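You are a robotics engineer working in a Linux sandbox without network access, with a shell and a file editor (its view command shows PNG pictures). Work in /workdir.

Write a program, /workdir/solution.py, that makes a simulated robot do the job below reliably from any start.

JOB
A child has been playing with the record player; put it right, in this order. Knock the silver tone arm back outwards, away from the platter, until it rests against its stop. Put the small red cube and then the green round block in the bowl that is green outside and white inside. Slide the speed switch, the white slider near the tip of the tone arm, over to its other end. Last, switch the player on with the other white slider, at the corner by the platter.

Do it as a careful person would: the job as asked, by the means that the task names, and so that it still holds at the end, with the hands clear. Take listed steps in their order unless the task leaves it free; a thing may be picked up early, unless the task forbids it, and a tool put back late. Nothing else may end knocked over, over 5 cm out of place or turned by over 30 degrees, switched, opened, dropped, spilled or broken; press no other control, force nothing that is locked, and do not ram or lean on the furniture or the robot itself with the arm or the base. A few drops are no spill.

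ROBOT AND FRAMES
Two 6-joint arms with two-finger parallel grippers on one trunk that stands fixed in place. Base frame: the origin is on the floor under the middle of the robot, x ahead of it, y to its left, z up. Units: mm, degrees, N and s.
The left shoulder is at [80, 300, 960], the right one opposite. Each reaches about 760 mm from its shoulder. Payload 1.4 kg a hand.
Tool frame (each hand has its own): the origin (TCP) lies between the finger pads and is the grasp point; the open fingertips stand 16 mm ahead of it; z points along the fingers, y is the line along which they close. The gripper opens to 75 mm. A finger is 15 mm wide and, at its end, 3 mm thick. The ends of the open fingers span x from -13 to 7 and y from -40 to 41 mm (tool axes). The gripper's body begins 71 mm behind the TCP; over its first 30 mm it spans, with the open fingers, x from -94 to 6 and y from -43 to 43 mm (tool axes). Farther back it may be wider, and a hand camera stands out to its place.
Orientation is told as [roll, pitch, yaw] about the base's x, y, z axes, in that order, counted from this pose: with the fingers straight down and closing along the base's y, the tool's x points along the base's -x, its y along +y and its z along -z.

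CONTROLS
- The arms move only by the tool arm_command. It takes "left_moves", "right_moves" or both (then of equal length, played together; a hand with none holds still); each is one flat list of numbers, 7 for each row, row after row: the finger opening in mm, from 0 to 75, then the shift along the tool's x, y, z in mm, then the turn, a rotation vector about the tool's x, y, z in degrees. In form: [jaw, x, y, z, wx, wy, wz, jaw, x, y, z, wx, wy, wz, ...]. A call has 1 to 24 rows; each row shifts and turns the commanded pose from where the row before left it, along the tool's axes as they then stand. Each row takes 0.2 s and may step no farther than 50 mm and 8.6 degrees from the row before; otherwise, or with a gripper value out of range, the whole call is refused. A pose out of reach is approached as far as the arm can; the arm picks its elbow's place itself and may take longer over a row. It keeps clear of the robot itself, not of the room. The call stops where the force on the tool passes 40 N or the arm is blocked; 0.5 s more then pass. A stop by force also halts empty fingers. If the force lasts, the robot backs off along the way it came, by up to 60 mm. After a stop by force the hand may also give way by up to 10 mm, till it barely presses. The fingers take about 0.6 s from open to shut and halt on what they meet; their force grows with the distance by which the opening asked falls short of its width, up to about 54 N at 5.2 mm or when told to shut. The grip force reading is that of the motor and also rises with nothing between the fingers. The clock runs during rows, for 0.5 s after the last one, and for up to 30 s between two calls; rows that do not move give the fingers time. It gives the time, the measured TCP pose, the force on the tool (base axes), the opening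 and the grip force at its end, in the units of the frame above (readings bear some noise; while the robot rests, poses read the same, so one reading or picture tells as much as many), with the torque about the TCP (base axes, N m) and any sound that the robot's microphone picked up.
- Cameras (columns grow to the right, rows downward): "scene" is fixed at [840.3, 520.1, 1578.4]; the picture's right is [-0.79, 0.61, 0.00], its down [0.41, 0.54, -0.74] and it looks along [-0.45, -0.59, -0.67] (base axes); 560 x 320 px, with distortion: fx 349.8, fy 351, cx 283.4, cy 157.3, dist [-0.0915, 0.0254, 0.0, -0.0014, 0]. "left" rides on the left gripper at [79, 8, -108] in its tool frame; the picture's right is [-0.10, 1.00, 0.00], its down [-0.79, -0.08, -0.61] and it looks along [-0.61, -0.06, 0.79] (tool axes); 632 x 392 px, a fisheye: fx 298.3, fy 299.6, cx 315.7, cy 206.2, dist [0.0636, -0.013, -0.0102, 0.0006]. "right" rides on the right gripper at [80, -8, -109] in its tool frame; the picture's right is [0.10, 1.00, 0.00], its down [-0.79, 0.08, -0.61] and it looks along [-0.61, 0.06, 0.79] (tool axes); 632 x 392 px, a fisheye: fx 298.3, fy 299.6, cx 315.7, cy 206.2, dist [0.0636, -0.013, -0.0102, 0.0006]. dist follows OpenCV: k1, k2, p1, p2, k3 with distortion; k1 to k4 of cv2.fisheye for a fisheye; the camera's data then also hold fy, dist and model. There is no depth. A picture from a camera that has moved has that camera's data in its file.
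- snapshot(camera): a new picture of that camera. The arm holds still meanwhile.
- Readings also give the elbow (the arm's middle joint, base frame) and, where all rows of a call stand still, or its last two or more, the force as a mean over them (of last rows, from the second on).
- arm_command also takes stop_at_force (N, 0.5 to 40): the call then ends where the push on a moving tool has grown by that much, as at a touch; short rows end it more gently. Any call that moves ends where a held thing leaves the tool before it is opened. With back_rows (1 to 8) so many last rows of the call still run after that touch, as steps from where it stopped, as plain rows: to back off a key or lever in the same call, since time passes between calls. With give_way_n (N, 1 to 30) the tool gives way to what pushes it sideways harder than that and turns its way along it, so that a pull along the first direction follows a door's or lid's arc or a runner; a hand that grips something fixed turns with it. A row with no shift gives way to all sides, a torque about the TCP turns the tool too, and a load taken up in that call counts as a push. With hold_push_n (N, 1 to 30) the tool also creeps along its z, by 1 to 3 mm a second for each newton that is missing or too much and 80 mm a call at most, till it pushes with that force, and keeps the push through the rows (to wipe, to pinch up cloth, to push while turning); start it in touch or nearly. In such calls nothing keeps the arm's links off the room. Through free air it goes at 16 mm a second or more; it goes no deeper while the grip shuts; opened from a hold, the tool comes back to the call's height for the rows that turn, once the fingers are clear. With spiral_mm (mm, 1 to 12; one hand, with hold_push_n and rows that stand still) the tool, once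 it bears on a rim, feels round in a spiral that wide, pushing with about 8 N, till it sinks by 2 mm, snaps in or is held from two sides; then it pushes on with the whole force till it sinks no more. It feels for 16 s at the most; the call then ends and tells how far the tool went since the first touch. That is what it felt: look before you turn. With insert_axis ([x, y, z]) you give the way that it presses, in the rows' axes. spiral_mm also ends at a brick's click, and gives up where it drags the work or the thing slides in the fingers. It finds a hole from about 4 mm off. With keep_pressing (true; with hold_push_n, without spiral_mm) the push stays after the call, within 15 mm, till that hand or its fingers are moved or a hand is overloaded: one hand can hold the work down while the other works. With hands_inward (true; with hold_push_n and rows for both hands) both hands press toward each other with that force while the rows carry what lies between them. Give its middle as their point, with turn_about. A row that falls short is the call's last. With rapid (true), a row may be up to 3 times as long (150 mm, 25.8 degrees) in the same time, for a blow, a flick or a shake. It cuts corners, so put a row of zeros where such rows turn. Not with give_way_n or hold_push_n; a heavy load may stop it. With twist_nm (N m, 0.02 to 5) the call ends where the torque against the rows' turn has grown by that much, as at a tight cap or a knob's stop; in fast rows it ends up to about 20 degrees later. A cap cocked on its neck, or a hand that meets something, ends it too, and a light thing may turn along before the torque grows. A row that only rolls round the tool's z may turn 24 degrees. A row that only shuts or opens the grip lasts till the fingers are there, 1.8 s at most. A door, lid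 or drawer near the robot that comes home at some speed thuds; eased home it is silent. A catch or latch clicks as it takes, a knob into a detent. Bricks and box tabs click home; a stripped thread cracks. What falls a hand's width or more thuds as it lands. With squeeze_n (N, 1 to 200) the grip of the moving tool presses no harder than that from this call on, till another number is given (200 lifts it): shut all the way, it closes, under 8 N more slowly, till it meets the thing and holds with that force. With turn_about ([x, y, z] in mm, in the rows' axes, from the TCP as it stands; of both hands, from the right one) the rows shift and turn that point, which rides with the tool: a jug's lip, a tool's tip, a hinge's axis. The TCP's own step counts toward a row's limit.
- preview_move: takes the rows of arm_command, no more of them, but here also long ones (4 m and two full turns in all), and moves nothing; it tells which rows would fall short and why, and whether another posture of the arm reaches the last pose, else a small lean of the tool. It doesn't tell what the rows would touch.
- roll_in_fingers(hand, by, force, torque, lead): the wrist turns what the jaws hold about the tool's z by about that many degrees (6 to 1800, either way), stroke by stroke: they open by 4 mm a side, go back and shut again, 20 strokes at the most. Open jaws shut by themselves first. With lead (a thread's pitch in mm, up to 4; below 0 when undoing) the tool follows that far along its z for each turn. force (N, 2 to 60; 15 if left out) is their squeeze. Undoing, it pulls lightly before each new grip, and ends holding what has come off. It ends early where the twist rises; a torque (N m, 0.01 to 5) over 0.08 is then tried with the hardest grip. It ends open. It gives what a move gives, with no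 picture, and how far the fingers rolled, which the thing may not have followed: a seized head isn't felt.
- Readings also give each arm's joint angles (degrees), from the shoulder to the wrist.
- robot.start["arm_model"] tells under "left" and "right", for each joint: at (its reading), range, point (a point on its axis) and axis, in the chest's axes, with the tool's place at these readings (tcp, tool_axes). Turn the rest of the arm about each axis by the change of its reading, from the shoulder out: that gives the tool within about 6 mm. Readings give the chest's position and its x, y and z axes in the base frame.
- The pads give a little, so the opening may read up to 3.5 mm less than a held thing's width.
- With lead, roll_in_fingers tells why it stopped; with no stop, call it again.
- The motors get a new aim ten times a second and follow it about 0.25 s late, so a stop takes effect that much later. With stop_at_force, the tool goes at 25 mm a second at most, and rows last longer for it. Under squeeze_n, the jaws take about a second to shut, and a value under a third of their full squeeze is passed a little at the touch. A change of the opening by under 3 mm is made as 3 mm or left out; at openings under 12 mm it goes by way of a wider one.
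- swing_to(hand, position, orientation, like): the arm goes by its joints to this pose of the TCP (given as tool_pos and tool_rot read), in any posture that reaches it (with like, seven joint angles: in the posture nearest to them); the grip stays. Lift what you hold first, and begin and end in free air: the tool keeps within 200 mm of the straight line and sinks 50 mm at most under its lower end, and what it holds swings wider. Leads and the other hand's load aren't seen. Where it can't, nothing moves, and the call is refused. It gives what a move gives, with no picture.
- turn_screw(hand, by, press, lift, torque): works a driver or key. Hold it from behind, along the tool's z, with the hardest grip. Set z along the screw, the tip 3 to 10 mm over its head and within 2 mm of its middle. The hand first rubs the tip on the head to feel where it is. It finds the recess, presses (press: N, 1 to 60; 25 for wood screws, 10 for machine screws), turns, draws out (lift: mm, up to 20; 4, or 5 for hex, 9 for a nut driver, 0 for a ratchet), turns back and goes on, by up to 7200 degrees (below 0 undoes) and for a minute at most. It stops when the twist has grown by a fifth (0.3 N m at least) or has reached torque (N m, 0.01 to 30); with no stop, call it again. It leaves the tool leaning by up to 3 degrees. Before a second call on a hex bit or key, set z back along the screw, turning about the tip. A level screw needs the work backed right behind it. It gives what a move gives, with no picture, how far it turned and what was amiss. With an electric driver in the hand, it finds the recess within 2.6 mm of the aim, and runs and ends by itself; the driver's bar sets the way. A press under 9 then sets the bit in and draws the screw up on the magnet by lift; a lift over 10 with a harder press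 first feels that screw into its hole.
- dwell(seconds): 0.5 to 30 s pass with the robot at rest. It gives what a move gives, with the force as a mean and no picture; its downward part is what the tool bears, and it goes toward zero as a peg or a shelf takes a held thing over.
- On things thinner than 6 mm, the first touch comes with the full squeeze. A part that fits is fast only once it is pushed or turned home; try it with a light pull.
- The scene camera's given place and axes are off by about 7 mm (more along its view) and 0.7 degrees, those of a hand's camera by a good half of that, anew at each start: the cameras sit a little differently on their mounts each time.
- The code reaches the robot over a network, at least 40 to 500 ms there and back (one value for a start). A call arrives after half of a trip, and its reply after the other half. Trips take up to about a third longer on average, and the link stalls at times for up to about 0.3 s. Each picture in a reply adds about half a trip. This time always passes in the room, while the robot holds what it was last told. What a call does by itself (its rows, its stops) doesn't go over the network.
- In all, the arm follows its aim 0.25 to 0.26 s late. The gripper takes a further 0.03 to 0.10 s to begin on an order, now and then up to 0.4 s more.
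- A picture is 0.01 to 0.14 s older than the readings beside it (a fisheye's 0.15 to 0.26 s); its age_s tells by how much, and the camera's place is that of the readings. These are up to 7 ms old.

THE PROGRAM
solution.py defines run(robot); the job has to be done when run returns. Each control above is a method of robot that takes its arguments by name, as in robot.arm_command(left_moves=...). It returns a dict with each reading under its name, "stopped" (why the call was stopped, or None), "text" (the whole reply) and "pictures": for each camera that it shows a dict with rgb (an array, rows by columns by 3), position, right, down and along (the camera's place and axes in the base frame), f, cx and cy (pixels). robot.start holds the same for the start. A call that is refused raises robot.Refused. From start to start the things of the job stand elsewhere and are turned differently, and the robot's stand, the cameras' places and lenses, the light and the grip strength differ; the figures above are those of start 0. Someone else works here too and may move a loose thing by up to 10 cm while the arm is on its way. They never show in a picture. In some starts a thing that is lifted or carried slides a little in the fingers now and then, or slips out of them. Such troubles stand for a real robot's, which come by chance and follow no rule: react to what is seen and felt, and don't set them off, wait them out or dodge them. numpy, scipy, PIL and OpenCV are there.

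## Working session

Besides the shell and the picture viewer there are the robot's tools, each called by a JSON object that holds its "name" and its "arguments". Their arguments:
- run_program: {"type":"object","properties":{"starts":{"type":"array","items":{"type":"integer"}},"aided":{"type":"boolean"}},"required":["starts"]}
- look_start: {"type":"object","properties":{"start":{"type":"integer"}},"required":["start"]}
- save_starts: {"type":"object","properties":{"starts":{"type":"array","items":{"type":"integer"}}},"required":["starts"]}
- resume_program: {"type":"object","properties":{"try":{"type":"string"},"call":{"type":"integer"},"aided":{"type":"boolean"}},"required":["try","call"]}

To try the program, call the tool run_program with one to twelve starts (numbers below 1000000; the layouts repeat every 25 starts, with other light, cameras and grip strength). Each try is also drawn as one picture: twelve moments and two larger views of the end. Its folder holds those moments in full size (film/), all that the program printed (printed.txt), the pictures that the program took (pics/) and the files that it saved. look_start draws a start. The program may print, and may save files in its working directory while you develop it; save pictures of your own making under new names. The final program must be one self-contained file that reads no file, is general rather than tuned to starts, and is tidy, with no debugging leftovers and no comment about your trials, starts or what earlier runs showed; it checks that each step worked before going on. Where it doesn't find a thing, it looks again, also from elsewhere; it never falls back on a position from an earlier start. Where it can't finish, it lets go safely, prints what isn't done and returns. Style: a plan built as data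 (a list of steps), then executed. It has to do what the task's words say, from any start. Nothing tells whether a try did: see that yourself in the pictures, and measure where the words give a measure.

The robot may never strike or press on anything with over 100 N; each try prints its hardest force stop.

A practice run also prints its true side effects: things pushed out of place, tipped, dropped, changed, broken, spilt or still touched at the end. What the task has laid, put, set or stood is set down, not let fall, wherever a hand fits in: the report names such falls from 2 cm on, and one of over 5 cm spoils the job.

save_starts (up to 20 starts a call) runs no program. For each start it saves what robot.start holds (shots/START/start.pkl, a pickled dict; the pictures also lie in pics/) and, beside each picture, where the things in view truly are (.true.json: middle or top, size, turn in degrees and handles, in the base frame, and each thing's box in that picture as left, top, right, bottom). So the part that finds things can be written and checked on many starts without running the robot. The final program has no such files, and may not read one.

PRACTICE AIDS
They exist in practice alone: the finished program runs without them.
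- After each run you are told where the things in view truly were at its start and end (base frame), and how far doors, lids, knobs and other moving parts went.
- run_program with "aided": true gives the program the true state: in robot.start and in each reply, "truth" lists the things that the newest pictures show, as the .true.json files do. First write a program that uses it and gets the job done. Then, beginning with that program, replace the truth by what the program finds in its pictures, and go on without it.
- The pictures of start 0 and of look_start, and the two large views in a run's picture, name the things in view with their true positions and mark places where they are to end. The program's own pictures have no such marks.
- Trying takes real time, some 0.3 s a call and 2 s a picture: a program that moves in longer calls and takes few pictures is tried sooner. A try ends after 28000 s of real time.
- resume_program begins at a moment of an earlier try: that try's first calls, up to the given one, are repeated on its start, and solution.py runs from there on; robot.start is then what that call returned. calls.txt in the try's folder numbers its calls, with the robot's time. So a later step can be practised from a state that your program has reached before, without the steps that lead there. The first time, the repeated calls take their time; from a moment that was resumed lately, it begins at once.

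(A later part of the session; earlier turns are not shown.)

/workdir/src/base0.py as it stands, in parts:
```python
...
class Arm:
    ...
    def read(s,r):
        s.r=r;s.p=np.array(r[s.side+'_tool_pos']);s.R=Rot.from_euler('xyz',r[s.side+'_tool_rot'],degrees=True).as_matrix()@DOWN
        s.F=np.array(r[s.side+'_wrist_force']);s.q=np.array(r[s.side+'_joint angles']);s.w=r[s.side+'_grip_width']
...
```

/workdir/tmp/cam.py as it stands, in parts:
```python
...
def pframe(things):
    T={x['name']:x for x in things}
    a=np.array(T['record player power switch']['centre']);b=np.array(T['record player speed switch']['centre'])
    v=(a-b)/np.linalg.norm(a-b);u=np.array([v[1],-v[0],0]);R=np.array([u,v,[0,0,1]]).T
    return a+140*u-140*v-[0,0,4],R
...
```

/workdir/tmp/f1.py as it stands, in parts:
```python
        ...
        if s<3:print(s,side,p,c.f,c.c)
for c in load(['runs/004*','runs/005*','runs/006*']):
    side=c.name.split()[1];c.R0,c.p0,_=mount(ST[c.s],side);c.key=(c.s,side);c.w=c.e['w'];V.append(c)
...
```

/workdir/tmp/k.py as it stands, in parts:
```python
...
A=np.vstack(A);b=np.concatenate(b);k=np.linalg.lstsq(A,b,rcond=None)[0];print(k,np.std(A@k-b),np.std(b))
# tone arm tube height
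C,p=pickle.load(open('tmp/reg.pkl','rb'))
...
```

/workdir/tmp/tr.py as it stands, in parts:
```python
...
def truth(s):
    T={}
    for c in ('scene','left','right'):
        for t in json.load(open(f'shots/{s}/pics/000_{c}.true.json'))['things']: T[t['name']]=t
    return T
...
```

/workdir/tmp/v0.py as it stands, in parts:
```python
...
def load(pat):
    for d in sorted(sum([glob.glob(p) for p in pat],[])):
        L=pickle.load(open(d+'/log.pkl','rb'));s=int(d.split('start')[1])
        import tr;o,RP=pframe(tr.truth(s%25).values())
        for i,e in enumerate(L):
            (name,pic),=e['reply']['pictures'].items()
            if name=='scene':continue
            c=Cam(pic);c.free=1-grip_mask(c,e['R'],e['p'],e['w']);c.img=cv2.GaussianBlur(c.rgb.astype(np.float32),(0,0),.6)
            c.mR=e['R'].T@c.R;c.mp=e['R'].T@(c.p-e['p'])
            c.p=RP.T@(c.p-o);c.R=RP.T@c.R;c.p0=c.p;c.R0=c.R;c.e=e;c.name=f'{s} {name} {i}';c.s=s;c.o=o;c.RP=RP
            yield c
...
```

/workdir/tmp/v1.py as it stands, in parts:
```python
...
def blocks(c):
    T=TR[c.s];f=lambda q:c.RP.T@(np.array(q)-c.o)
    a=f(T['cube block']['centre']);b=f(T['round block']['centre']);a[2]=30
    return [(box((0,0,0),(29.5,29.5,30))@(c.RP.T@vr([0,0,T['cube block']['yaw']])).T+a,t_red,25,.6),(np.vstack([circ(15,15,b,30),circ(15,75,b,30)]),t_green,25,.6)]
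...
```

```bash
cd /workdir && cat > src/10_model.py <<'E'
"""Put the record player right: tone arm, two blocks, speed switch, power switch.

The scene camera finds the player roughly. After that each picture of a hand
camera is fitted to a model of the player, which tells where the hand truly is
and where the loose things stand. The steps of the job are listed in PLAN.

Units are mm, degrees and N. Poses are 4x4 matrices, singly or stacked. Unless
told otherwise they are in the player's frame: the origin is on the platter's
axis at its lower face, x points to the player's back, y to the left, z up.
"""
from dataclasses import dataclass, field, replace
from functools import partial
from itertools import product
from typing import Callable, NamedTuple

import cv2
import numpy as np
from numpy.linalg import inv
from scipy.spatial.transform import Rotation, Slerp


class Trouble(Exception):
    """Something did not go as planned; the step may be tried again."""


# ------------------------------------------------------------------ geometry

X, Y, Z = np.eye(3)


def norm(vectors):
    return np.linalg.norm(vectors, axis=-1)


def unit(vectors):
    return vectors / (norm(vectors)[..., None] + 1e-12)


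def dot(first, second):
    return np.sum(first * second, axis=-1)


def compass(angle):
    """Level unit vectors at the given bearings."""
    angle = np.radians(angle)
    return np.stack([np.cos(angle), np.sin(angle), 0 * angle], axis=-1)


def bearing(vectors):
    return np.degrees(np.arctan2(vectors[..., 1], vectors[..., 0]))


def frame(position=(0, 0, 0), turn=(0, 0, 0)):
    """Poses from positions and rotation vectors."""
    position, turn = np.broadcast_arrays(position, np.radians(turn))
    shape = position.shape[:-1]
    rotation = Rotation.from_rotvec(turn.reshape(-1, 3).copy()).as_matrix()
    pose = np.zeros(shape + (4, 4))
    pose[..., :3, :3] = rotation.reshape(shape + (3, 3))
    pose[..., :3, 3] = position
    pose[..., 3, 3] = 1
    return pose


def about(axis, angle, position=(0, 0, 0)):
    return frame(position, np.multiply.outer(angle, axis))


def place(pose):
    return pose[..., :3, 3]


def turn_of(pose):
    """The rotation vectors of poses."""
    turn = Rotation.from_matrix(pose[..., :3, :3].reshape(-1, 3, 3)).as_rotvec()
    return np.degrees(turn).reshape(pose.shape[:-2] + (3,))


def apply(pose, points):
    """Carry a list of points through each of the poses."""
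    return points @ pose[..., :3, :3].swapaxes(-1, -2) + pose[..., None, :3, 3]


def grid(*axes):
    """All combinations of the values, as one flat array for each axis."""
    return [values.ravel() for values in np.meshgrid(*axes, indexing="ij")]


def rings(*sections, count=32):
    """Points on level circles round the z axis, each given as (radius, height)."""
    around = compass(np.arange(count) * 360 / count)
    return np.vstack([radius * around + height * Z for radius, height in sections])


def box_corners(size, centre=(0, 0, 0)):
    return np.array(list(product((-0.5, 0.5), repeat=3))) * size + centre


def glide(waypoints, stride):
    """Poses along the waypoints, a stride apart at most, easing in and out."""
    waypoints = np.array(waypoints)
    legs = inv(waypoints[:-1]) @ waypoints[1:]
    strides = np.maximum(norm(place(legs)) / stride, norm(turn_of(legs)) / 5)
    marks = np.r_[0, np.cumsum(strides + 1e-6)]
    count = int(marks[-1] * np.pi / 2) + 2
    at = marks[-1] * (1 - np.cos(np.linspace(0, np.pi, count + 1))) / 2
    turns = Slerp(marks, Rotation.from_matrix(waypoints[:, :3, :3]))(at).as_rotvec()
    places = np.stack([np.interp(at, marks, axis) for axis in place(waypoints).T], axis=-1)
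    return frame(places, np.degrees(turns))


# ----------------------------------------------------------------- the robot

ARM_BASES = {"left": (60, 300, 960), "right": (60, -300, 960)}  # base frame
SHOULDER, UPPER_ARM, FOREARM, WRIST_LINK = 20, 264, 252.3, 74.1
TCP_FROM_WRIST = np.array([44.2, 0, 166.2])
LONGEST_SPAN = 513  # from shoulder to wrist, with the elbow all but straight
WRIST_BEND = 100
STIFFNESS = np.array([80, 80, 80, 10, 10, 10])  # N m per radian
FRICTION_LAG = np.array([0.22, 0.9, 0.8, 0.5, 0.15, 0.2])
WIDE_OPEN = 75

# The edge of the +y finger as the hand camera sees it, with y counted from its pad.
FINGER_EDGE = np.array([(-35.2, 0, -22), (-7, 0, 18.3), (5.1, 0, 17.2), (7.1, 1.7, 15.9),
                        (7.2, 6.4, -11.5), (7.4, 23.1, -51.4), (8.7, 21.8, -54.5)])
FINGERTIP = np.array([6, 0, 17])  # the lowest corner of a tilted finger


def forward_kinematics(joints):
    """Tool poses, counted from the arm's base, for joint angles."""
    q = np.moveaxis(joints, -1, 0)
    return (about(Z, q[0]) @ about(Y, q[1], SHOULDER * X) @ about(Y, q[2], UPPER_ARM * Z)
            @ about(Y, q[3], FOREARM * Z) @ about(-X, q[4], WRIST_LINK * Z)
            @ about(Z, q[5]) @ frame(TCP_FROM_WRIST))


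def inverse_kinematics(tool):
    """The joint angles that come nearest to tool poses, and the reach to spare there."""
    across, ahead = tool[..., :3, 0], tool[..., :3, 2]
    wrist = place(tool) - tool[..., :3, :3] @ TCP_FROM_WRIST
    outward = compass(bearing(wrist))
    sideways = np.cross(Z, outward)
    link = unit(ahead - dot(ahead, sideways)[..., None] * sideways)
    reach = wrist - WRIST_LINK * link - SHOULDER * outward
    span = np.clip(norm(reach), 100, LONGEST_SPAN)
    elbow = np.arccos((span**2 - UPPER_ARM**2 - FOREARM**2) / (2 * UPPER_ARM * FOREARM))
    shoulder = (np.arctan2(dot(reach, outward), reach[..., 2])
                - np.arcsin(FOREARM * np.sin(elbow) / span))
    bend = np.pi - np.arctan2(dot(link, outward), -link[..., 2]) - shoulder - elbow
    unrolled = np.cross(sideways, link)
    roll = np.arctan2(dot(np.cross(unrolled, across), ahead), dot(unrolled, across))
    joints = np.degrees(np.stack([np.radians(bearing(wrist)), shoulder, elbow, bend,
                                  np.arcsin(dot(ahead, sideways)), roll], axis=-1))
    spare = np.minimum(LONGEST_SPAN - norm(reach), 3 * (WRIST_BEND - joints[..., 3]))
    return joints, spare


def pointing(position, heading, tilt):
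    """Tool poses with the fingers tilted from straight down toward a heading."""
    return about(Z, heading, position) @ about(Y, 180 - np.asarray(tilt))


def raised(tool, rise):
    """Tool poses lifted, and drawn back so far that they stay within reach."""
    backward = unit(np.cross(Z, tool[..., :3, 1]))
    return frame(rise * (Z + 0.55 * backward)) @ tool


def both_fingers(points, opening):
    return [(points + opening / 2 * Y) * (1, side, 1) for side in (-1, 1)]


def finger_points(opening):
    """Points along the edges of each finger, in the tool's frame."""
    points = [(x, y, z) for z in (17, 10, 3, -4, -12, -22, -32, -43, -55)
              for x in (7, np.interp(z, (-55, 17), (-62, -7)))
              for y in (0, np.interp(z, (-52, -12, 17), (23, 6.5, 2)))]
    return both_fingers(np.array(points), opening)


# Balls (x, y, z, radius) that cover the palm, the camera and its stalk, in the tool's frame.
WRIST_BALLS = np.array([(x, y, -64, 7) for x in (0, -35, -75) for y in (-45, -15, 15, 45)]
                       + [(x, 0, -112, 12) for x in (0, 20, 40, 60)]
                       + [(80, y, -108, 19) for y in (-8, 8)])


# ------------------------------------------------------------------- colours

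def brightness(rgb):
    return rgb.max(axis=-1)


def whiteness(rgb):
    return rgb.min(axis=-1)


def is_grey(rgb):
    return whiteness(rgb) > 0.68 * brightness(rgb) - 7


def is_white(rgb):
    return whiteness(rgb) > np.maximum(0.6 * brightness(rgb), 60)


def is_wood(rgb):
    red, green, blue = np.moveaxis(rgb, -1, 0)
    return (blue < 0.72 * red) & (green > 0.42 * red) & (green < 0.95 * red)


def is_yellow(rgb):
    red, green, blue = np.moveaxis(rgb, -1, 0)
    return (green > 0.7 * red) & (red > 0.85 * green) & (blue < 0.55 * green - 10)


def is_red(rgb):
    return brightness(rgb[..., 1:]) < 0.45 * rgb[..., 0] - 8


def is_green(rgb):
    red, green, blue = np.moveaxis(rgb, -1, 0)
    return (red < 0.65 * green - 10) & (blue < 0.85 * green)


# ---------------------------------------------------------------- the things

TABLE, DECK, MAT = -70, -3, 15  # heights of the surfaces that things stand on
PLATTER_RADIUS = 124.7
ARM_PIVOT = np.array([110, -200, 0])
TUBE_HEIGHT = 31
BOWL_RADIUS, BOWL_RIM, BOWL_DEPTH = 74, -1.5, 61


class Solid(NamedTuple):
    """A box or an upright drum, centred on its frame."""
    size: tuple
    round: bool = False

    @property
    def corners(self):
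        radius, _, half = np.divide(self.size, 2)
        return rings((radius, -half), (radius, half), count=20) if self.round \
            else box_corners(self.size)

    def distance(self, pose, points):
        local = np.abs((points - place(pose)) @ pose[:3, :3])
        if self.round:
            local[..., 0], local[..., 1] = norm(local[..., :2]), 0
        beyond = local - np.divide(self.size, 2)
        return norm(np.maximum(beyond, 0)) + np.minimum(beyond.max(axis=-1), 0)


class Block(NamedTuple):
    name: str
    solid: Solid
    has_colour: Callable


class Slider(NamedTuple):
    name: str
    ends: tuple  # the knob's y at either end of its slot


CUBE = Block("red cube", Solid((30, 30, 30)), is_red)
ROUND_BLOCK = Block("green round block", Solid((30, 30, 60), True), is_green)
SPEED = Slider("speed switch", (-146, -130))
POWER = Slider("power switch", (140, 124))  # off, on
TONE_ARM, BOWL = "tone arm", "bowl"
CASE, CASE_POSE = Solid((340, 420, DECK - TABLE)), frame((0, -40, (DECK + TABLE) / 2))
KNOB = Solid((12.8, 9.6, 11))


def knob_place(y):
    return np.multiply.outer(y, Y) + (-140.3, 0, 4)


def tone_arm_frame(angle):
    """On the pivot, x along the tube and y toward the stop, which is at angle 0."""
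    return about(Z, 180 - angle, ARM_PIVOT)


def surface_under(point):
    """The name and height of what a thing at this place stands on."""
    if norm(point[:2]) < PLATTER_RADIUS:
        return "platter", MAT
    if CASE.distance(CASE_POSE, np.r_[point[:2], DECK - 1]) < 0:
        return "deck", DECK
    return "table", TABLE


def bowl_floor(radius):
    """The height of the bowl's inside, counted from its rim."""
    return np.maximum(6 - np.sqrt(np.maximum(BOWL_RADIUS**2 - radius**2, 36)), -BOWL_DEPTH)


@dataclass
class Scene:
    """What is known of the things that can move."""
    arm_angle: float = None
    bowl: np.ndarray = None  # the middle of its rim
    blocks: dict = field(default_factory=dict)  # Block: pose of its middle
    in_bowl: set = field(default_factory=set)
    knobs: dict = field(default_factory=dict)  # Slider: y of its knob

    def on_platter(self):
        return [block for block, pose in self.blocks.items()
                if surface_under(place(pose))[0] == "platter"]

    def turned(self, angle):
        """The scene as it would be after turning the platter."""
        riders = {block: about(Z, angle) @ self.blocks[block] for block in self.on_platter()}
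        return replace(self, blocks={**self.blocks, **riders})

    def solids(self):
        yield "table", Solid((4000, 4000, 100)), frame((TABLE - 50) * Z)
        yield "deck", CASE, CASE_POSE
        yield "platter", Solid((250, 250, MAT), True), frame(MAT / 2 * Z)
        yield "spindle cap", Solid((37, 37, 12), True), frame(20 * Z)
        yield "arm rest", Solid((8, 8, 24), True), frame((-40, -200, 9))
        yield "arm base", Solid((70, 90, 50)), frame((120, -180, 20))
        if self.arm_angle is not None:
            arm = tone_arm_frame(self.arm_angle)
            yield TONE_ARM, Solid((190, 9, 9)), arm @ frame((95, 0, TUBE_HEIGHT))
            yield TONE_ARM, Solid((34, 14, 14)), arm @ frame((203, 0, 28))
            yield TONE_ARM, Solid((4, 24, 4)), arm @ frame((203, 17, 34))
        for slider, y in self.knobs.items():
            yield slider, KNOB, frame(knob_place(y))
        for block, pose in self.blocks.items():
            yield block, block.solid, pose

    def distance(self, points, ignore=()):
        """How far each of the points is from the nearest thing."""
        gaps = [solid.distance(pose, points) for name, solid, pose in self.solids()
                if name not in ignore]
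        if self.bowl is not None and BOWL not in ignore:
            radius, height = norm((points - self.bowl)[..., :2]), points[..., 2] - self.bowl[2]
            gaps.append(np.where(height > 0, np.hypot(radius - BOWL_RADIUS, height),
                                 np.abs(np.hypot(radius, height - 6) - BOWL_RADIUS)))
        return np.min(gaps, axis=0)

    def room(self, tool, opening, touching=(), load=()):
        """The free space round a hand; its fingers and their load may touch some things."""
        front = np.vstack([*finger_points(opening), *load])
        back = self.distance(apply(tool, WRIST_BALLS[:, :3])) - WRIST_BALLS[:, 3]
        return np.minimum(self.distance(apply(tool, front), touching).min(axis=-1),
                          back.min(axis=-1))


E
cat > src/20_vision.py <<'E'
# ------------------------------------------------------- pictures and fitting

class View:
    """A picture with its lens, the pose of its camera and its unobstructed part."""

    def __init__(self, picture):
        self.image = cv2.GaussianBlur(np.asarray(picture["rgb"], np.float32), (0, 0), 0.6)
        self.focal = np.array([picture["f"], picture["fy"]])
        self.centre = np.array([picture["cx"], picture["cy"]])
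        self.distortion = np.array(picture["dist"], float)
        self.fisheye = picture["model"] == "fisheye"
        axes = np.transpose([picture["right"], picture["down"], picture["along"]])
        self.pose = frame(picture["position"], turn_of(axes))
        rows, columns = np.indices(self.image.shape[:2])
        self.free = norm((np.dstack([columns, rows]) - self.centre) / self.focal) < 1.1

    def pixels(self, points):
        """Where points, given in the camera's frame, show in the picture."""
        if self.fisheye:
            angle = np.arctan2(norm(points[..., :2]), points[..., 2])
            gain = np.polyval([*self.distortion[::-1], 1], np.minimum(angle, 1.3)**2)
            return unit(points[..., :2]) * (angle * gain)[..., None] * self.focal + self.centre
        k1, k2, p1, p2, k3 = self.distortion
        flat = np.clip(points[..., :2] / np.maximum(points[..., 2:], 1), -1.2, 1.2)
        square = dot(flat, flat)[..., None]
        gain = np.polyval([k3, k2, k1, 1], square) + 2 * (flat @ (p2, p1))[..., None]
        return (flat * gain + square * (p2, p1)) * self.focal + self.centre

    def project(self, points):
        return self.pixels((points - place(self.pose)) @ self.pose[:3, :3])

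    def ray(self, pixel):
        """The direction in which a pixel looks."""
        ray = Z.copy()
        for _ in range(25):
            ray[:2] += (pixel - self.pixels(ray)) / self.focal
        return self.pose[:3, :3] @ unit(ray)

    def hit(self, ray, height):
        return place(self.pose) + ray * (height - self.pose[2, 3]) / ray[2]

    def cover(self, points):
        """The part of the picture that a convex body covers."""
        mask = np.zeros(self.free.shape, np.uint8)
        hull = cv2.convexHull(np.round(16 * self.project(points)).astype(np.int32))
        return cv2.fillConvexPoly(mask, hull, 1, shift=4) > 0


def sample(layer, pixels):
    """A layer's values at a table of pixels; zero outside the picture."""
    return cv2.remap(np.asarray(layer, np.float32), pixels.astype(np.float32), None,
                     cv2.INTER_LINEAR)


def grown(mask, margin):
    return cv2.dilate(mask.astype(np.uint8), np.ones((2 * margin + 1,) * 2, np.uint8)) > 0


class Outline(NamedTuple):
    """An edge to look for: that of a convex body, or a line through the corners."""
    corners: np.ndarray
    divides: Callable  # tests the colours just inside and just outside
    contrast: float
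    weight: float = 1
    widest_search: int = 99
    convex: bool = True

    def trace(self, view, to_camera):
        """Points along the edge, with their outward normals in the picture."""
        line = self.corners
        if self.convex:
            sight = line - place(inv(to_camera))
            axis = -Z if sight[:, 2].max() < -5 else unit(sight.mean(axis=0))
            flat = sight / (sight @ axis)[:, None] @ np.linalg.svd(axis[None])[2][1:].T
            hull = cv2.convexHull(flat.astype(np.float32), returnPoints=False)[:, 0]
            line = line[np.r_[hull, hull[0]]]
        marks = np.r_[0, np.cumsum(norm(np.diff(line, axis=0)))]

        def along(lengths):
            points = np.stack([np.interp(lengths, marks, axis) for axis in line.T], axis=-1)
            return points, view.pixels(apply(to_camera, points))

        fine = np.linspace(0, marks[-1], 500)
        shown = along(fine)[1]
        run = np.r_[0, np.cumsum(norm(np.diff(shown, axis=0)))]
        count = int(np.clip(run[-1] / 5, 24, 500))
        even = np.interp((np.arange(count) + 0.5) * run[-1] / count, run, fine)
        tangents = unit(along(even + 0.3)[1] - along(even - 0.3)[1])
        winding = np.sign(cv2.contourArea(shown.astype(np.float32), oriented=True))
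        return along(even)[0], winding * tangents[:, ::-1] * (1, -1)

    def match(self, view, to_camera, search):
        """The points in view, their normals, their edge pixels and if these were found."""
        points, normals = self.trace(view, to_camera)
        expected = view.pixels(apply(to_camera, points))
        steps = np.arange(-search - 3, search + 4)
        scans = expected[:, None] + steps[:, None] * normals[:, None]
        colours, free = sample(view.image, scans), sample(view.free, scans) > 0.99
        inside, outside = colours[:, :-4], colours[:, 4:]
        slope = dot(colours[:, 3:-1] - colours[:, 1:-3], unit(outside - inside))
        fitting = self.divides(inside, outside) & free[:, :-4] & free[:, 4:]
        before, at, after, steps = slope[:, :-2], slope[:, 1:-1], slope[:, 2:], steps[3:-3]
        peaks = fitting[:, 1:-1] & (at >= before) & (at >= after) & (at > self.contrast)
        best = np.argmax(peaks * at * (1 - 0.5 * (steps / search)**2), axis=1)
        before, at, after, found = (a[np.arange(len(best)), best]
                                    for a in (before, at, after, peaks))
        offsets = steps[best] + 0.5 * (before - after) / np.minimum(before - 2 * at + after, -1e-3)
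        edges = expected + np.where(found, offsets, 0)[:, None] * normals
        shown = free[:, search + 3] | found
        return points[shown], normals[shown], edges[shown], self.weight * found[shown]


class Fit(NamedTuple):
    values: np.ndarray
    doubt: np.ndarray  # covariance of the values
    count: int  # edge points that agree with the picture
    share: float  # their share of the edge points in view


def spread(*deviations):
    return np.diag(np.square(deviations, dtype=float))


def fit_edges(view, outlines, to_camera, guess, doubt, searches, begin=None):
    """Find the values for which to_camera(values) lays the outlines on the picture's edges.

    The guess and its doubt are the prior; the search narrows through the given widths.
    """
    values = np.array(guess if begin is None else begin, float)
    nudges = np.vstack([np.zeros(len(values)), 0.01 * np.eye(len(values))])
    prior = inv(doubt)
    for search in searches:
        matches = [outline.match(view, to_camera(values), search)
                   for outline in outlines if search <= outline.widest_search]
        points, normals, edges, trust = map(np.concatenate, zip(*matches))
        for _ in range(5):
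            misses = dot(view.pixels(apply(to_camera(values + nudges), points)) - edges, normals)
            slopes = (misses[1:] - misses[0]) / 0.01
            weighted = slopes * trust / (1 + (misses[0] / max(0.6, search / 5))**2)
            certainty = weighted @ slopes.T + prior
            values -= np.linalg.solve(certainty, weighted @ misses[0] + prior @ (values - guess))
    count = int(np.sum((trust > 0) & (np.abs(misses[0]) < 1)))
    return Fit(values, inv(certainty), count, count / max(len(points), 1))


def fit_pose(view, outlines, pose, deviations, searches):
    """Refine a thing's pose, given the doubt in its position and in its turn."""
    def moved(values):
        return frame(place(pose) + values[..., :3], values[..., 3:]) @ frame(-place(pose)) @ pose

    fit = fit_edges(view, outlines, lambda values: inv(view.pose) @ moved(values),
                    np.zeros(6), spread(*deviations), searches)
    return moved(fit.values), fit


def deck_edge(inside, outside):
    return is_grey(inside) & is_wood(outside) & (outside[..., 0] > 1.4 * inside[..., 0] + 10)


def mat_edge(inside, outside):
    return is_grey(outside) & (brightness(inside) < np.minimum(brightness(outside), 70))


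def pale_edge(inside, outside):
    return is_grey(inside) & is_grey(outside) & (brightness(inside) > brightness(outside))


def cap_edge(inside, outside):
    return is_yellow(inside) & (brightness(outside) < 0.5 * brightness(inside))


def finger_edge(inside, outside):
    return is_grey(inside) & (outside[..., 0] > 1.5 * inside[..., 0] + 10)


def rim_edge(inside, outside):
    return is_white(inside) & (whiteness(outside) < 0.7 * whiteness(inside))


def block_edge(block, inside, outside):
    vivid = np.ptp(outside, axis=-1) > 0.4 * np.ptp(inside, axis=-1)
    return block.has_colour(inside) & ~(block.has_colour(outside) & vivid)


PLAYER_OUTLINES = [
    Outline(box_corners((318, 400, 1.2), (-1, -40, -4)), deck_edge, 22),
    Outline(rings((18.5, 14.6), (18.5, 19.2), (10.3, 26)), cap_edge, 35),
    Outline(rings((119.5, 9.6), (119.5, MAT), count=90), mat_edge, 20, 0.4, 8),
    Outline(rings((PLATTER_RADIUS, 0.6), (PLATTER_RADIUS, 12.1), count=90), pale_edge, 14, 0.4, 8),
]


# ------------------------------------------------------------ finding things

def player_candidates(view):
    """Poses (base frame) at which the view shows a dark deck framed with wood, best first."""
    cell = 8
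    plan = np.dstack(np.meshgrid(np.arange(-200, 1300, cell), np.arange(-1100, 1100, cell), 0))
    patch = np.dstack(np.meshgrid(*[np.arange(-36, 37) * cell] * 2, 0))
    dark = is_grey(view.image) & (brightness(view.image) < 110)
    wood = is_wood(view.image) * np.minimum(np.ptp(view.image, axis=-1) / 80, 1)
    stencils = {}
    for yaw in range(-90, 90, 5):
        beyond = np.max(np.abs(patch @ about(Z, yaw)[:3, :2]) - (160, 200), axis=-1)
        stencils[yaw] = [np.float32(part / part.sum())
                         for part in (beyond < 0, (beyond > 0) & (beyond < 14))]
    found = []
    for height in range(660, 1100, 40):
        pixels = view.project(plan + height * Z)
        layers = [sample(layer, pixels) for layer in (dark, wood - 0.5 * dark)]
        for yaw, parts in stencils.items():
            score = sum(cv2.filter2D(layer, -1, part) for layer, part in zip(layers, parts))
            middle = plan.reshape(-1, 3)[score.argmax()] + height * Z
            facing = yaw if compass(yaw) @ middle > 0 else yaw + 180
            found.append((score.max(), about(Z, facing, middle) @ frame(40 * Y)))
    return [pose for _, pose in sorted(found, key=lambda entry: -entry[0])[:12]]


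def find_player(view):
    """The player's pose in the base frame, or None."""
    fits = [fit_pose(view, PLAYER_OUTLINES, pose, (60, 60, 60, 0.3, 0.3, 6), (20, 12, 8, 4, 3))
            for pose in player_candidates(view)]
    pose, fit = max(fits, key=lambda entry: entry[1].count)
    return pose if fit.count > 50 and fit.share > 0.3 else None


def find_tone_arm(view):
    """The angle at which a thin bright line runs out from the pivot, or None."""
    angles = np.arange(-5, 52, 0.2)
    arm = tone_arm_frame(angles)
    tube = apply(arm, np.linspace((50, 0, TUBE_HEIGHT), (180, 0, TUBE_HEIGHT), 27))
    across = unit(np.cross(tube - place(view.pose), arm[:, None, :3, 0]))
    layer = whiteness(view.image) * view.free
    lines = [sample(layer, view.project(tube + offset * across))
             for offset in (-6.5, -3, -1, 1, 3, 6.5)]
    ridge = np.mean(lines[1:-1], axis=0) - np.maximum(lines[0], lines[-1])
    score = np.sqrt(np.maximum(ridge, 0)).mean(axis=1)
    if view.pose[2, 3] < 100 or np.mean(ridge[score.argmax()] > 12) < 0.6:
        return None
    return np.average(angles, weights=np.maximum(score - 0.9 * score.max(), 0))


def find_knob(view, slider):
    """The y of a slider's white knob, or None."""
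    slot = knob_place(np.linspace(min(slider.ends) - 2, max(slider.ends) + 2, 21))
    shown = view.project(slot[:, None] + 0.7 * KNOB.corners)
    middle = slot[sample(whiteness(view.image), shown).mean(axis=1).argmax()]
    if sample(view.free, shown).mean() < 0.4:
        return None
    pose, fit = fit_pose(view, [Outline(KNOB.corners, pale_edge, 40)], frame(middle),
                         (0.5, 4, 0.5, 0.1, 0.1, 0.1), (5, 3, 2))
    return pose[1, 3] if fit.count >= 9 and fit.share > 0.5 else None


def find_bowl(view):
    """The middle of the rim of a bowl that is white inside and green outside, or None."""
    spots = np.stack(grid(np.arange(-300, 301, 10), np.arange(-700, 601, 10), BOWL_RIM), axis=-1)
    spots = spots[CASE.distance(CASE_POSE, spots) > 50]

    def share(layer, points):
        pixels = view.project(spots[:, None] + points)
        shown = sample(view.free, pixels).mean(axis=1)
        return sample(layer & view.free, pixels).mean(axis=1) / np.maximum(shown, 0.5)

    white = is_white(view.image)
    score = (share(white, rings((25, 0), (50, 0), (66, 0), count=12))
             - share(white, rings((84, 0), count=24)))
    score *= share(is_green(view.image), rings((78, -12), (74, -30), count=24)) > 0
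    if score.max() < 0.5 or view.pose[2, 3] < 40:
        return None
    pose, fit = fit_pose(view, [Outline(rings((BOWL_RADIUS, 0), count=60), rim_edge, 30)],
                         frame(spots[score.argmax()]), (20, 20, 4, 0.7, 0.7, 0.1), (16, 8, 4, 3))
    return place(pose) if fit.count >= 15 and fit.share > 0.35 else None


def colour_patches(mask):
    """The largest connected patches of a mask, each with its middle pixel."""
    _, labels, stats, middles = cv2.connectedComponentsWithStats(mask.astype(np.uint8))
    areas = stats[1:, cv2.CC_STAT_AREA]
    return [(labels == index + 1, middles[index + 1])
            for index in np.argsort(-areas)[:4] if areas[index] >= 30]


def find_block(view, block, bowl):
    """A block's pose and whether it is in the bowl, or None."""
    coloured = block.has_colour(view.image)
    others = is_red(view.image) | is_green(view.image) | is_yellow(view.image)
    known, mouth = view.free & (coloured | ~grown(others & ~coloured, 1)), False
    if bowl is not None:
        mouth = view.cover(bowl + rings((BOWL_RADIUS - 4, 0)))
        known &= mouth | ~view.cover(bowl + rings((80, 0), (72, -35), (45, -68)))

    def overlap(patch, pose):
        shape = view.cover(apply(pose, block.solid.corners))
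        return np.sum(shape & patch) / max(np.sum(shape & known | patch), 0.6 * shape.sum())

    stances = [about(Z, np.arange(0, 90, 15))]
    if block.solid.round:
        stances = [frame()[None], about(Z, np.arange(0, 180, 20)) @ about(Y, 90)]
    outline = Outline(block.solid.corners, partial(block_edge, block), 20)
    best_score, best = 0, None
    for (patch, pixel), turns in product(colour_patches(coloured & known), stances):
        ray = view.ray(pixel)
        half = apply(turns[0], block.solid.corners)[:, 2].max()
        floors = [(MAT, False), (DECK, False), (TABLE, False)]
        if np.sum(patch & mouth) > 0.7 * patch.sum():
            floors[-1] = (bowl[2] - BOWL_DEPTH + 3, True)
        for floor, inside in floors if ray[2] < -0.18 else ():
            poses = frame(view.hit(ray, floor + half)) @ turns
            pose = max(poses, key=partial(overlap, patch))
            if overlap(patch, pose) < 0.35:
                continue
            sway = (4, 15, 15) if inside else (1, 0.3, 0.3)
            pose, fit = fit_pose(view, [outline], pose, (20, 20, *sway, 20), (8, 5, 3, 2))
            borne = norm((place(pose) - bowl)[:2]) < 55 if inside \
                else surface_under(place(pose))[1] == floor
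            score = overlap(patch, pose) + 0.5 * fit.share
            if borne and score > max(best_score, 0.8 if inside else 1):
                best_score, best = score, (pose, inside)
    return best


E
cat src/10_model.py src/20_vision.py > tmp/sol.py
cat > tmp/t1.py <<'E'
from sol import *
import pickle,tr,time
from cam import pframe
np.set_printoptions(precision=1,suppress=True,linewidth=200)
for s in range(20):
    st=pickle.load(open(f'shots/{s}/start.pkl','rb'));T=tr.truth(s);o,R=pframe(T.values());f=lambda p:R.T@(np.array(p)-o)
    v=View(st['pictures']['scene']);t=time.time();P=find_player(v);t=time.time()-t
    if P is None:print(s,'none');continue
    _,fit=fit_pose(v,PLAYER_OUTLINES,P,(60,60,60,.3,.3,6),(3,))
    v.pose=inv(P)@v.pose;b=find_bowl(v)
    bl=[find_block(v,k,b) for k in (CUBE,ROUND_BLOCK)]
    print(s,'%.1fs'%t,fit.count,'%.2f'%fit.share,place(P)-o,turn_of(P[:3,:3]@R.T),'bowl',None if b is None else b-f(T['cereal bowl']['centre'])-[0,0,34],[None if x is None else place(x[0])-f(T[n]['centre']) for x,n in zip(bl,('cube block','round block'))],np.array([find_tone_arm(v),find_knob(v,SPEED),find_knob(v,POWER)],float))
E
python3 tmp/t1.py
```

```text
0 1.5s 191 0.79 [ 9.4  8.1 10.6] [ 0.4 -0.2  0.6] bowl [-0.8  1.6  1.9] [array([ 0.4,  1.2, -0. ]), array([ 0.8,  0.6, -0. ])] [  22.  -147.4  139.4]
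1 1.5s 160 0.69 [  8.4 -14.4  -2.6] [ 0.1 -0.1  0.3] bowl [-0.3  0.8  1.3] [array([-0.9, -0.7, -0. ]), array([-0.7,  0.3, -0. ])] [  22.1 -147.4  139.9]
2 1.5s 173 0.73 [0.3 2.  4.1] [ 0.3 -0.1  0.3] bowl [-0.9  1.   1.7] [array([-1.1, -1.1, -0. ]), array([-0.7, -0.1, -0. ])] [  21.9 -147.5  139.7]
3 1.5s 212 0.90 [ 2.1  7.9 -8.2] [ 0.4 -0.1  0.1] bowl None [array([-0.2,  0.3, -0. ]), array([-0.5,  0.3, -0. ])] [  21.8 -147.6  140. ]
4 1.4s 111 0.69 [-16.5   5.1  -4. ] [-0.1  0.1  0.6] bowl [ 0.9 -3.3  2.7] [array([ 0.2, -0.2, -0. ]), array([0.2, 1.4, 0. ])] [  20.9 -142.5    nan]
5 1.4s 184 0.77 [-1.7  6.5  4.9] [0.4 0.1 0.1] bowl [-1.4  1.2  1.6] [array([-0.7, -0.3, -0. ]), array([-0. , -0.5, -0. ])] [  21.9 -145.7  140.4]
6 1.5s 152 0.59 [-1.4 -0.8  9.6] [-0.  -0.2 -0.4] bowl [ 1.  -2.7  1.2] [array([-1. ,  0.3, -0. ]), array([-1.2,  1.8, -0.1])] [  21.5 -148.4    nan]
7 1.5s 144 0.80 [0.4 1.5 0.8] [-0.3  0.  -0.4] bowl None [array([-0.4, -0.5, -0. ]), array([-0.3,  0.1, -0. ])] [  21.5 -144.7  141.7]
8 1.5s 151 0.80 [-17.8  -0.6  18.9] [-0.   0.1  0.3] bowl None [array([-0.2,  0.2, -0. ]), array([ 0.4,  1.4, -0. ])] [  21.7 -144.4  147. ]
9 1.5s 173 0.68 [ 5.8  5.  12.3] [ 0.6 -0.1  0.3] bowl [1.1 1.7 1.3] [array([-0.5,  0.9, -0.1]), array([-0.4,  1.1, -0. ])] [  22.5 -146.8  139.9]
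10 1.5s 179 0.75 [ -7.1 -15.    3.5] [ 0.1 -0.2  0.1] bowl [-0.3  0.2  1. ] [array([ 0.2, -0.2,  0. ]), array([-0.6, -0.1,  0. ])] [  21.7 -148.5  136.5]
11 1.5s 184 0.75 [-8.  -3.4  6.3] [ 0.4 -0.2 -0.7] bowl [-0.3  2.6  1.7] [array([-1.1, -0.2,  0. ]), array([-0.7, -0.3, -0. ])] [  22.3 -147.3  139.3]
12 1.5s 185 0.78 [-2.1  4.2  8.1] [ 0.4 -0.2  0.1] bowl [-0.4  1.8  1.5] [array([-0.2, -0.3, -0. ]), array([-0.3, -0.5, -0. ])] [  22.1 -146.8  139.6]
13 1.5s 150 0.83 [-17.5  10.6  -5.8] [-0.2  0.1 -0.3] bowl None [array([ 0. ,  0.9, -0. ]), array([  0.3,  15. , -15. ])] [  21.4 -143.6    nan]
14 1.5s 145 0.71 [ 11.3 -24.7   6.8] [ 0.1 -0.1  0.2] bowl [ 0.  -2.5  1. ] [array([-0.7,  0.3, -0. ]), array([-0.9,  0.2, -0. ])] [  21.1 -148.3  140.2]
15 1.5s 187 0.75 [-1.7  7.2 16.6] [ 0.4 -0.1  0.1] bowl [-0.9  1.   0.2] [array([-1.7,  1.6, -1. ]), array([-0.4,  0.8, -1. ])] [  21.9 -147.1  139.8]
16 1.5s 149 0.76 [-2.6 -2.1 -0.9] [-0.3 -0.   0.4] bowl None [array([-1.3,  0.5, -0. ]), array([ -4.7,  15. , -15. ])] [  21.1 -145.3  141.7]
17 1.5s 147 0.71 [ 8.1 -2.3 19.5] [ 0.1 -0.1  0.3] bowl [ 0.5 -2.5  1. ] [array([-1.4,  0.8, -0. ]), array([-0.5,  0.5, -0. ])] [  20.7 -148.7  140.2]
18 1.5s 122 0.61 [-10.3   8.2   8. ] [-0.1  0.   0. ] bowl None [array([ 0.8, -0.4,  0. ]), array([ 0.4, -0.5, -0. ])] [  21.3 -145.3    nan]
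19 1.4s 123 0.66 [-10.8  -6.5  11.1] [-0.1  0.   0.7] bowl None [array([ 0.7,  0.4, -0. ]), array([  0.3,  13.7, -15. ])] [  21.6 -145.5    nan]
```

```bash
cd /workdir && python3 - <<'E'
import re
p='src/20_vision.py';s=open(p).read()
s=s.replace("""    score *= share(is_green(view.image), rings((78, -12), (74, -30), count=24)) > 0
    if score.max() < 0.5 or""","""    score += 0.2 * (share(is_green(view.image), rings((75, -10), (70, -28), count=24)) > 0)
    if score.max() < 0.7 or""")
s=s.replace("""            score = overlap(patch, pose) + 0.5 * fit.share
            if borne and score > max(best_score, 0.8 if inside else 1):""","""            score = overlap(patch, pose) + 0.5 * fit.share + 0.15 * pose[2, 2]
            if borne and score > max(best_score, 0.9 if inside else 1.1):""")
open(p,'w').write(s)
E
cat > src/30_hand.py <<'E'
# ------------------------------------------------------------------ one hand

# What lies between an arm's readings and the truth: the place of its base in the
# player's frame, an offset for each joint, and a shift of the tool.
FIRST_DOUBT = spread(20, 20, 20, 1.5, 1, 0.01, 3, 3, 3, 3, 3, 3)
DRIFT_PER_METRE = spread(3, 3, 3, 0.3, 0.5, 0.001, 1.5, 1.5, 1.5, 1, 1, 1)
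MOUNT_DOUBT = spread(3, 3, 3, 0.3, 0.3, 0.3)


class Hand:
    """One arm with its camera. It takes and gives true poses in the player's frame."""

    def __init__(self, robot, side):
        self.robot, self.side = robot, side
        self.base = frame(ARM_BASES[side])
        self._read(robot.start)
        heading = self.joints[0]
        self.home = pointing(380 * compass(heading) + 90 * Z, heading, 42)
        self.aim = self.reading  # the commanded pose, counted from the arm's base
        self.trim = np.zeros(3)  # learnt shift that makes the readings meet the aim
        self.opening = WIDE_OPEN
        self.parked = self.in_step = self.located = False
        self.errors, self.doubt = np.zeros(12), FIRST_DOUBT
        self.held = self.grip = None  # a block, and its pose in the tool's frame
        self.mount = inv(self.base @ self.reading) @ View(robot.start["pictures"][side]).pose

    def _read(self, reply):
        turn = Rotation.from_euler("xyz", reply[self.side + "_tool_rot"], degrees=True)
        tool = frame(reply[self.side + "_tool_pos"], np.degrees(turn.as_rotvec()))
        self.reading = inv(self.base) @ tool @ about(Y, 180)
        self.joints = inverse_kinematics(self.reading)[0]
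        self.width = reply[self.side + "_grip_width"]

    def set_player(self, player):
        """Start the error model from the player's rough pose in the base frame."""
        level = about(Z, bearing(player[:3, 0]), place(player))
        self.errors = np.r_[place(inv(level) @ self.base), -bearing(player[:3, 0]), np.zeros(8)]
        self.doubt, self.located = FIRST_DOUBT, False

    def true_pose(self, reading, errors=None):
        errors = self.errors if errors is None else errors
        joints = inverse_kinematics(reading)[0]
        return (frame(errors[..., :3]) @ forward_kinematics(joints + errors[..., 3:9])
                @ inv(forward_kinematics(joints)) @ reading @ frame(errors[..., 9:]))

    @property
    def pose(self):
        return self.true_pose(self.reading)

    def solve(self, poses):
        """The joint readings that go with true poses, and the reach to spare."""
        joints, spare = inverse_kinematics(frame(-self.errors[:3]) @ poses @ frame(-self.errors[9:]))
        return joints - self.errors[3:9], spare

    def heading_to(self, points):
        return bearing(points - self.errors[:3])

    def distance_to(self, points):
        return norm((points - self.errors[:3])[..., :2])

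    def is_near(self, poses, shift, turn):
        step = inv(self.pose) @ poses
        return (norm(place(step)) < shift) & (norm(turn_of(step)) < turn)

    @property
    def load(self):
        """The corners of the held block, in the tool's frame."""
        return [apply(self.grip, self.held.solid.corners)] if self.held else []

    def picture(self):
        return View(self.robot.snapshot(camera=self.side)["pictures"][self.side])

    def calibrate_mount(self, view):
        """Find how the camera sits on the hand, from the outlines of the open fingers."""
        outlines = [Outline(edge, finger_edge, 30, convex=False)
                    for edge in both_fingers(FINGER_EDGE, self.width)]
        fit = fit_edges(view, outlines, lambda values: inv(self.mount @ frame(values)),
                        np.zeros(6), MOUNT_DOUBT, (20, 14, 8, 4, 3))
        if fit.share > 0.4:
            self.mount = self.mount @ frame(fit.values)

    def look(self):
        """Take a picture, and learn from the player in it where the hand truly is."""
        view = self.picture()
        palm = box_corners((100, 110, 50), (-44, 0, -85))
        view.pose = self.mount
        for part in (*finger_points(self.width), palm):
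            view.free &= ~grown(view.cover(part), 2)
        leans = [(0, 0)] if self.located else product((0, -6, 6), repeat=2)
        for lean in leans if (self.pose @ self.mount)[2, 3] > 40 else ():
            fit = fit_edges(
                view, PLAYER_OUTLINES,
                lambda errors: inv(self.true_pose(self.reading, errors) @ self.mount),
                self.errors, self.doubt, (40, 25, 14, 8, 4, 3)[self.located:],
                begin=self.errors + np.r_[np.zeros(6), lean, np.zeros(4)])
            if fit.count > 50 and fit.share > 0.45:
                self.errors, self.doubt, self.located = fit.values, fit.doubt, True
                break
        view.pose = self.pose @ self.mount
        return view

    def _send(self, aims, pause=2):
        """Command the aims one after the other, then stand still for some rows."""
        rows = []
        for aim in aims:
            step = inv(self.aim) @ aim
            parts = int(max(norm(place(step)) / 48, norm(turn_of(step)) / 8)) + 1
            for part in range(parts):
                shift = place(step) @ frame(turn=turn_of(step) * part / parts)[:3, :3]
                rows.append([self.opening, *shift / parts, *turn_of(step) / parts])
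            self.doubt = self.doubt + DRIFT_PER_METRE * (norm(place(step)) + 2) / 1000
            self.aim = aim
        rows += [[self.opening, 0, 0, 0, 0, 0, 0]] * pause
        for first in range(0, len(rows), 24):
            moves = np.ravel(rows[first:first + 24]).astype(float).tolist()
            reply = self.robot.arm_command(**{self.side + "_moves": moves})
            self._read(reply)
            if reply["stopped"] or "out of reach" in reply["text"]:
                self.aim, self.in_step = self.reading, False
                raise Trouble(f"the {self.side} arm stopped: {reply['stopped'] or 'out of reach'}")

    @staticmethod
    def _give(joints, force):
        """How far the soft joints must be led ahead to exert a force (arm's axes)."""
        nudged = place(forward_kinematics(joints[..., None, :] + 0.01 * np.eye(7, 6, -1)))
        levers = (nudged[..., 1:, :] - nudged[..., :1, :]) / np.radians(0.01) / 1000
        return np.degrees(levers @ force / STIFFNESS)

    def move(self, *waypoints, stride=10, bear=0):
        """Go along the waypoints, leading the joints' friction and bearing down by some N."""
        self.parked = False
        joints = self.solve(glide([self.pose, *waypoints], stride))[0]
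        lead, aims = np.zeros(6), []
        for before, after in zip(joints, joints[1:]):
            lead = np.clip(lead + 4 * (after - before), -FRICTION_LAG, FRICTION_LAG)
            aims.append(after + lead + self._give(after, -bear * Z))
        self._send(self._within_reach(frame(self.trim) @ forward_kinematics(np.array(aims))))

    @staticmethod
    def _within_reach(aims):
        return forward_kinematics(inverse_kinematics(aims)[0])

    def settle(self, goal, tolerance=2):
        """Go to a pose in free air, and correct until the readings agree with it."""
        for _ in range(4):
            self.move(goal)
            miss = place(forward_kinematics(self.solve(goal)[0])) - place(self.reading)
            self.trim = np.clip(self.trim + 0.4 * miss, -4, 4)
            if norm(miss) < tolerance:
                break

    def push_harder(self, track, direction, force):
        """Add some N to a push, while holding the tool on its line through a pose."""
        level = frame(direction * (direction @ (place(self.pose) - place(track)))) @ track
        joints = self.solve(level)[0]
        push = force * direction @ about(Z, self.errors[3])[:3, :3]
        wanted = forward_kinematics(joints + self._give(joints, push))
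        aim = frame(place(self.aim) + place(wanted) - place(self.reading),
                    turn_of(wanted @ inv(self.reading) @ self.aim))
        self._send(self._within_reach(glide([self.aim, aim], 8)[1:]))

    def relax(self):
        """Stop pressing on whatever the hand touches."""
        self._send(self._within_reach(glide([self.aim, frame(self.trim) @ self.reading], 20)[1:]))

    def set_jaws(self, opening):
        self.opening = opening
        self._send([], pause=3)

    def swing_home(self):
        """Go to the rest pose by an absolute command, which also makes the aim known."""
        tool = self.base @ self.home @ about(Y, 180)
        angles = Rotation.from_matrix(tool[:3, :3]).as_euler("xyz", degrees=True)
        self._read(self.robot.swing_to(hand=self.side, position=place(tool).tolist(),
                                       orientation=angles.tolist()))
        self.aim, self.parked, self.in_step = self.home, True, True


E
cat src/10_model.py src/20_vision.py src/30_hand.py > tmp/sol.py
cat > tmp/t2.py <<'E'
import sol
from sol import *
import pickle,tr,time,glob
from cam import pframe
np.set_printoptions(precision=1,suppress=True,linewidth=250)
FITS=[];_f=sol.fit_edges
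def fe(v,o,*a,**k):
    r=_f(v,o,*a,**k);FITS.append(r);return r
sol.fit_edges=fe
class Rb:
    def snapshot(s,camera):return s.e['reply']
fm=lambda x:'-' if x is None else str(np.round(x,1)).replace('  ',' ')
for d in sorted(glob.glob('runs/006*')):
    s=int(d.split('start')[1]);rb=Rb();rb.start=pickle.load(open(d+'/fr.pkl','rb'))[1]
    T=tr.truth(s);o,R=pframe(T.values());f=lambda p:R.T@(np.array(p)-o)
    P=find_player(View(rb.start['pictures']['scene']));H={k:Hand(rb,k) for k in ARM_BASES};cal=set()
    for h in H.values():h.set_player(P)
    for e in pickle.load(open(d+'/log.pkl','rb')):
        if 'scene' in e['reply']['pictures']:continue
        h=H[e['side']];rb.e=e;rd=inv(h.base)@frame(e['p'],turn_of(e['R']));h.doubt=h.doubt+DRIFT_PER_METRE*norm(place(rd)-place(h.reading))/1000;h.reading=rd;h.width=e['w']
        if h.side not in cal:
            cal.add(h.side);h.calibrate_mount(h.picture());print('mount',FITS[-1].values,FITS[-1].count,'%.2f'%FITS[-1].share)
        a=h.pose;FITS.clear();t=time.time();v=h.look();n=len(FITS);ft=FITS[-1] if n else Fit(0,0,0,0);t1=time.time()-t
        b=find_bowl(v);bt=f(T['cereal bowl']['centre'])+[0,0,34]
        bl=[find_block(v,k,bt) for k in (CUBE,ROUND_BLOCK)]
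        print(s,h.side[0],place(h.pose).round(),n,ft.count,'%.2f'%ft.share,'d',fm(place(h.pose)-place(a)),'%.1f'%norm(turn_of(inv(a)@h.pose)),'B',fm(None if b is None else b-bt),*[fm(None if x is None else place(x[0])-f(T[n]['centre'])) for x,n in zip(bl,('cube block','round block'))],fm(find_tone_arm(v)),fm(find_knob(v,SPEED)),fm(find_knob(v,POWER)))
print(t1,time.time()-t)
E
python3 tmp/t2.py
```

```text
Traceback (most recent call last):
  File "/workdir/tmp/t2.py", line 22, in <module>
    cal.add(h.side);h.calibrate_mount(h.picture());print('mount',FITS[-1].values,FITS[-1].count,'%.2f'%FITS[-1].share)
                    ~~~~~~~~~~~~~~~~~^^^^^^^^^^^^^
  File "/workdir/tmp/sol.py", line 746, in calibrate_mount
    fit = fit_edges(view, outlines, lambda values: inv(self.mount @ frame(values)),
  File "/workdir/tmp/t2.py", line 8, in fe
    r=_f(v,o,*a,**k);FITS.append(r);return r
  File "/workdir/tmp/sol.py", line 480, in fit_edges
    matches = [outline.match(view, to_camera(values), search)
                                   ~~~~~~~~~^^^^^^^^
  File "/workdir/tmp/sol.py", line 746, in <lambda>
    fit = fit_edges(view, outlines, lambda values: inv(self.mount @ frame(values)),
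                                                                    ~~~~~^^^^^^^^
  File "/workdir/tmp/sol.py", line 55, in frame
    position, turn = np.broadcast_arrays(position, np.radians(turn))
                     ~~~~~~~~~~~~~~~~~~~^^^^^^^^^^^^^^^^^^^^^^^^^^^^
ValueError: shape mismatch: objects cannot be broadcast to a single shape.  Mismatch is between arg 0 with shape (6,) and arg 1 with shape (3,).
```

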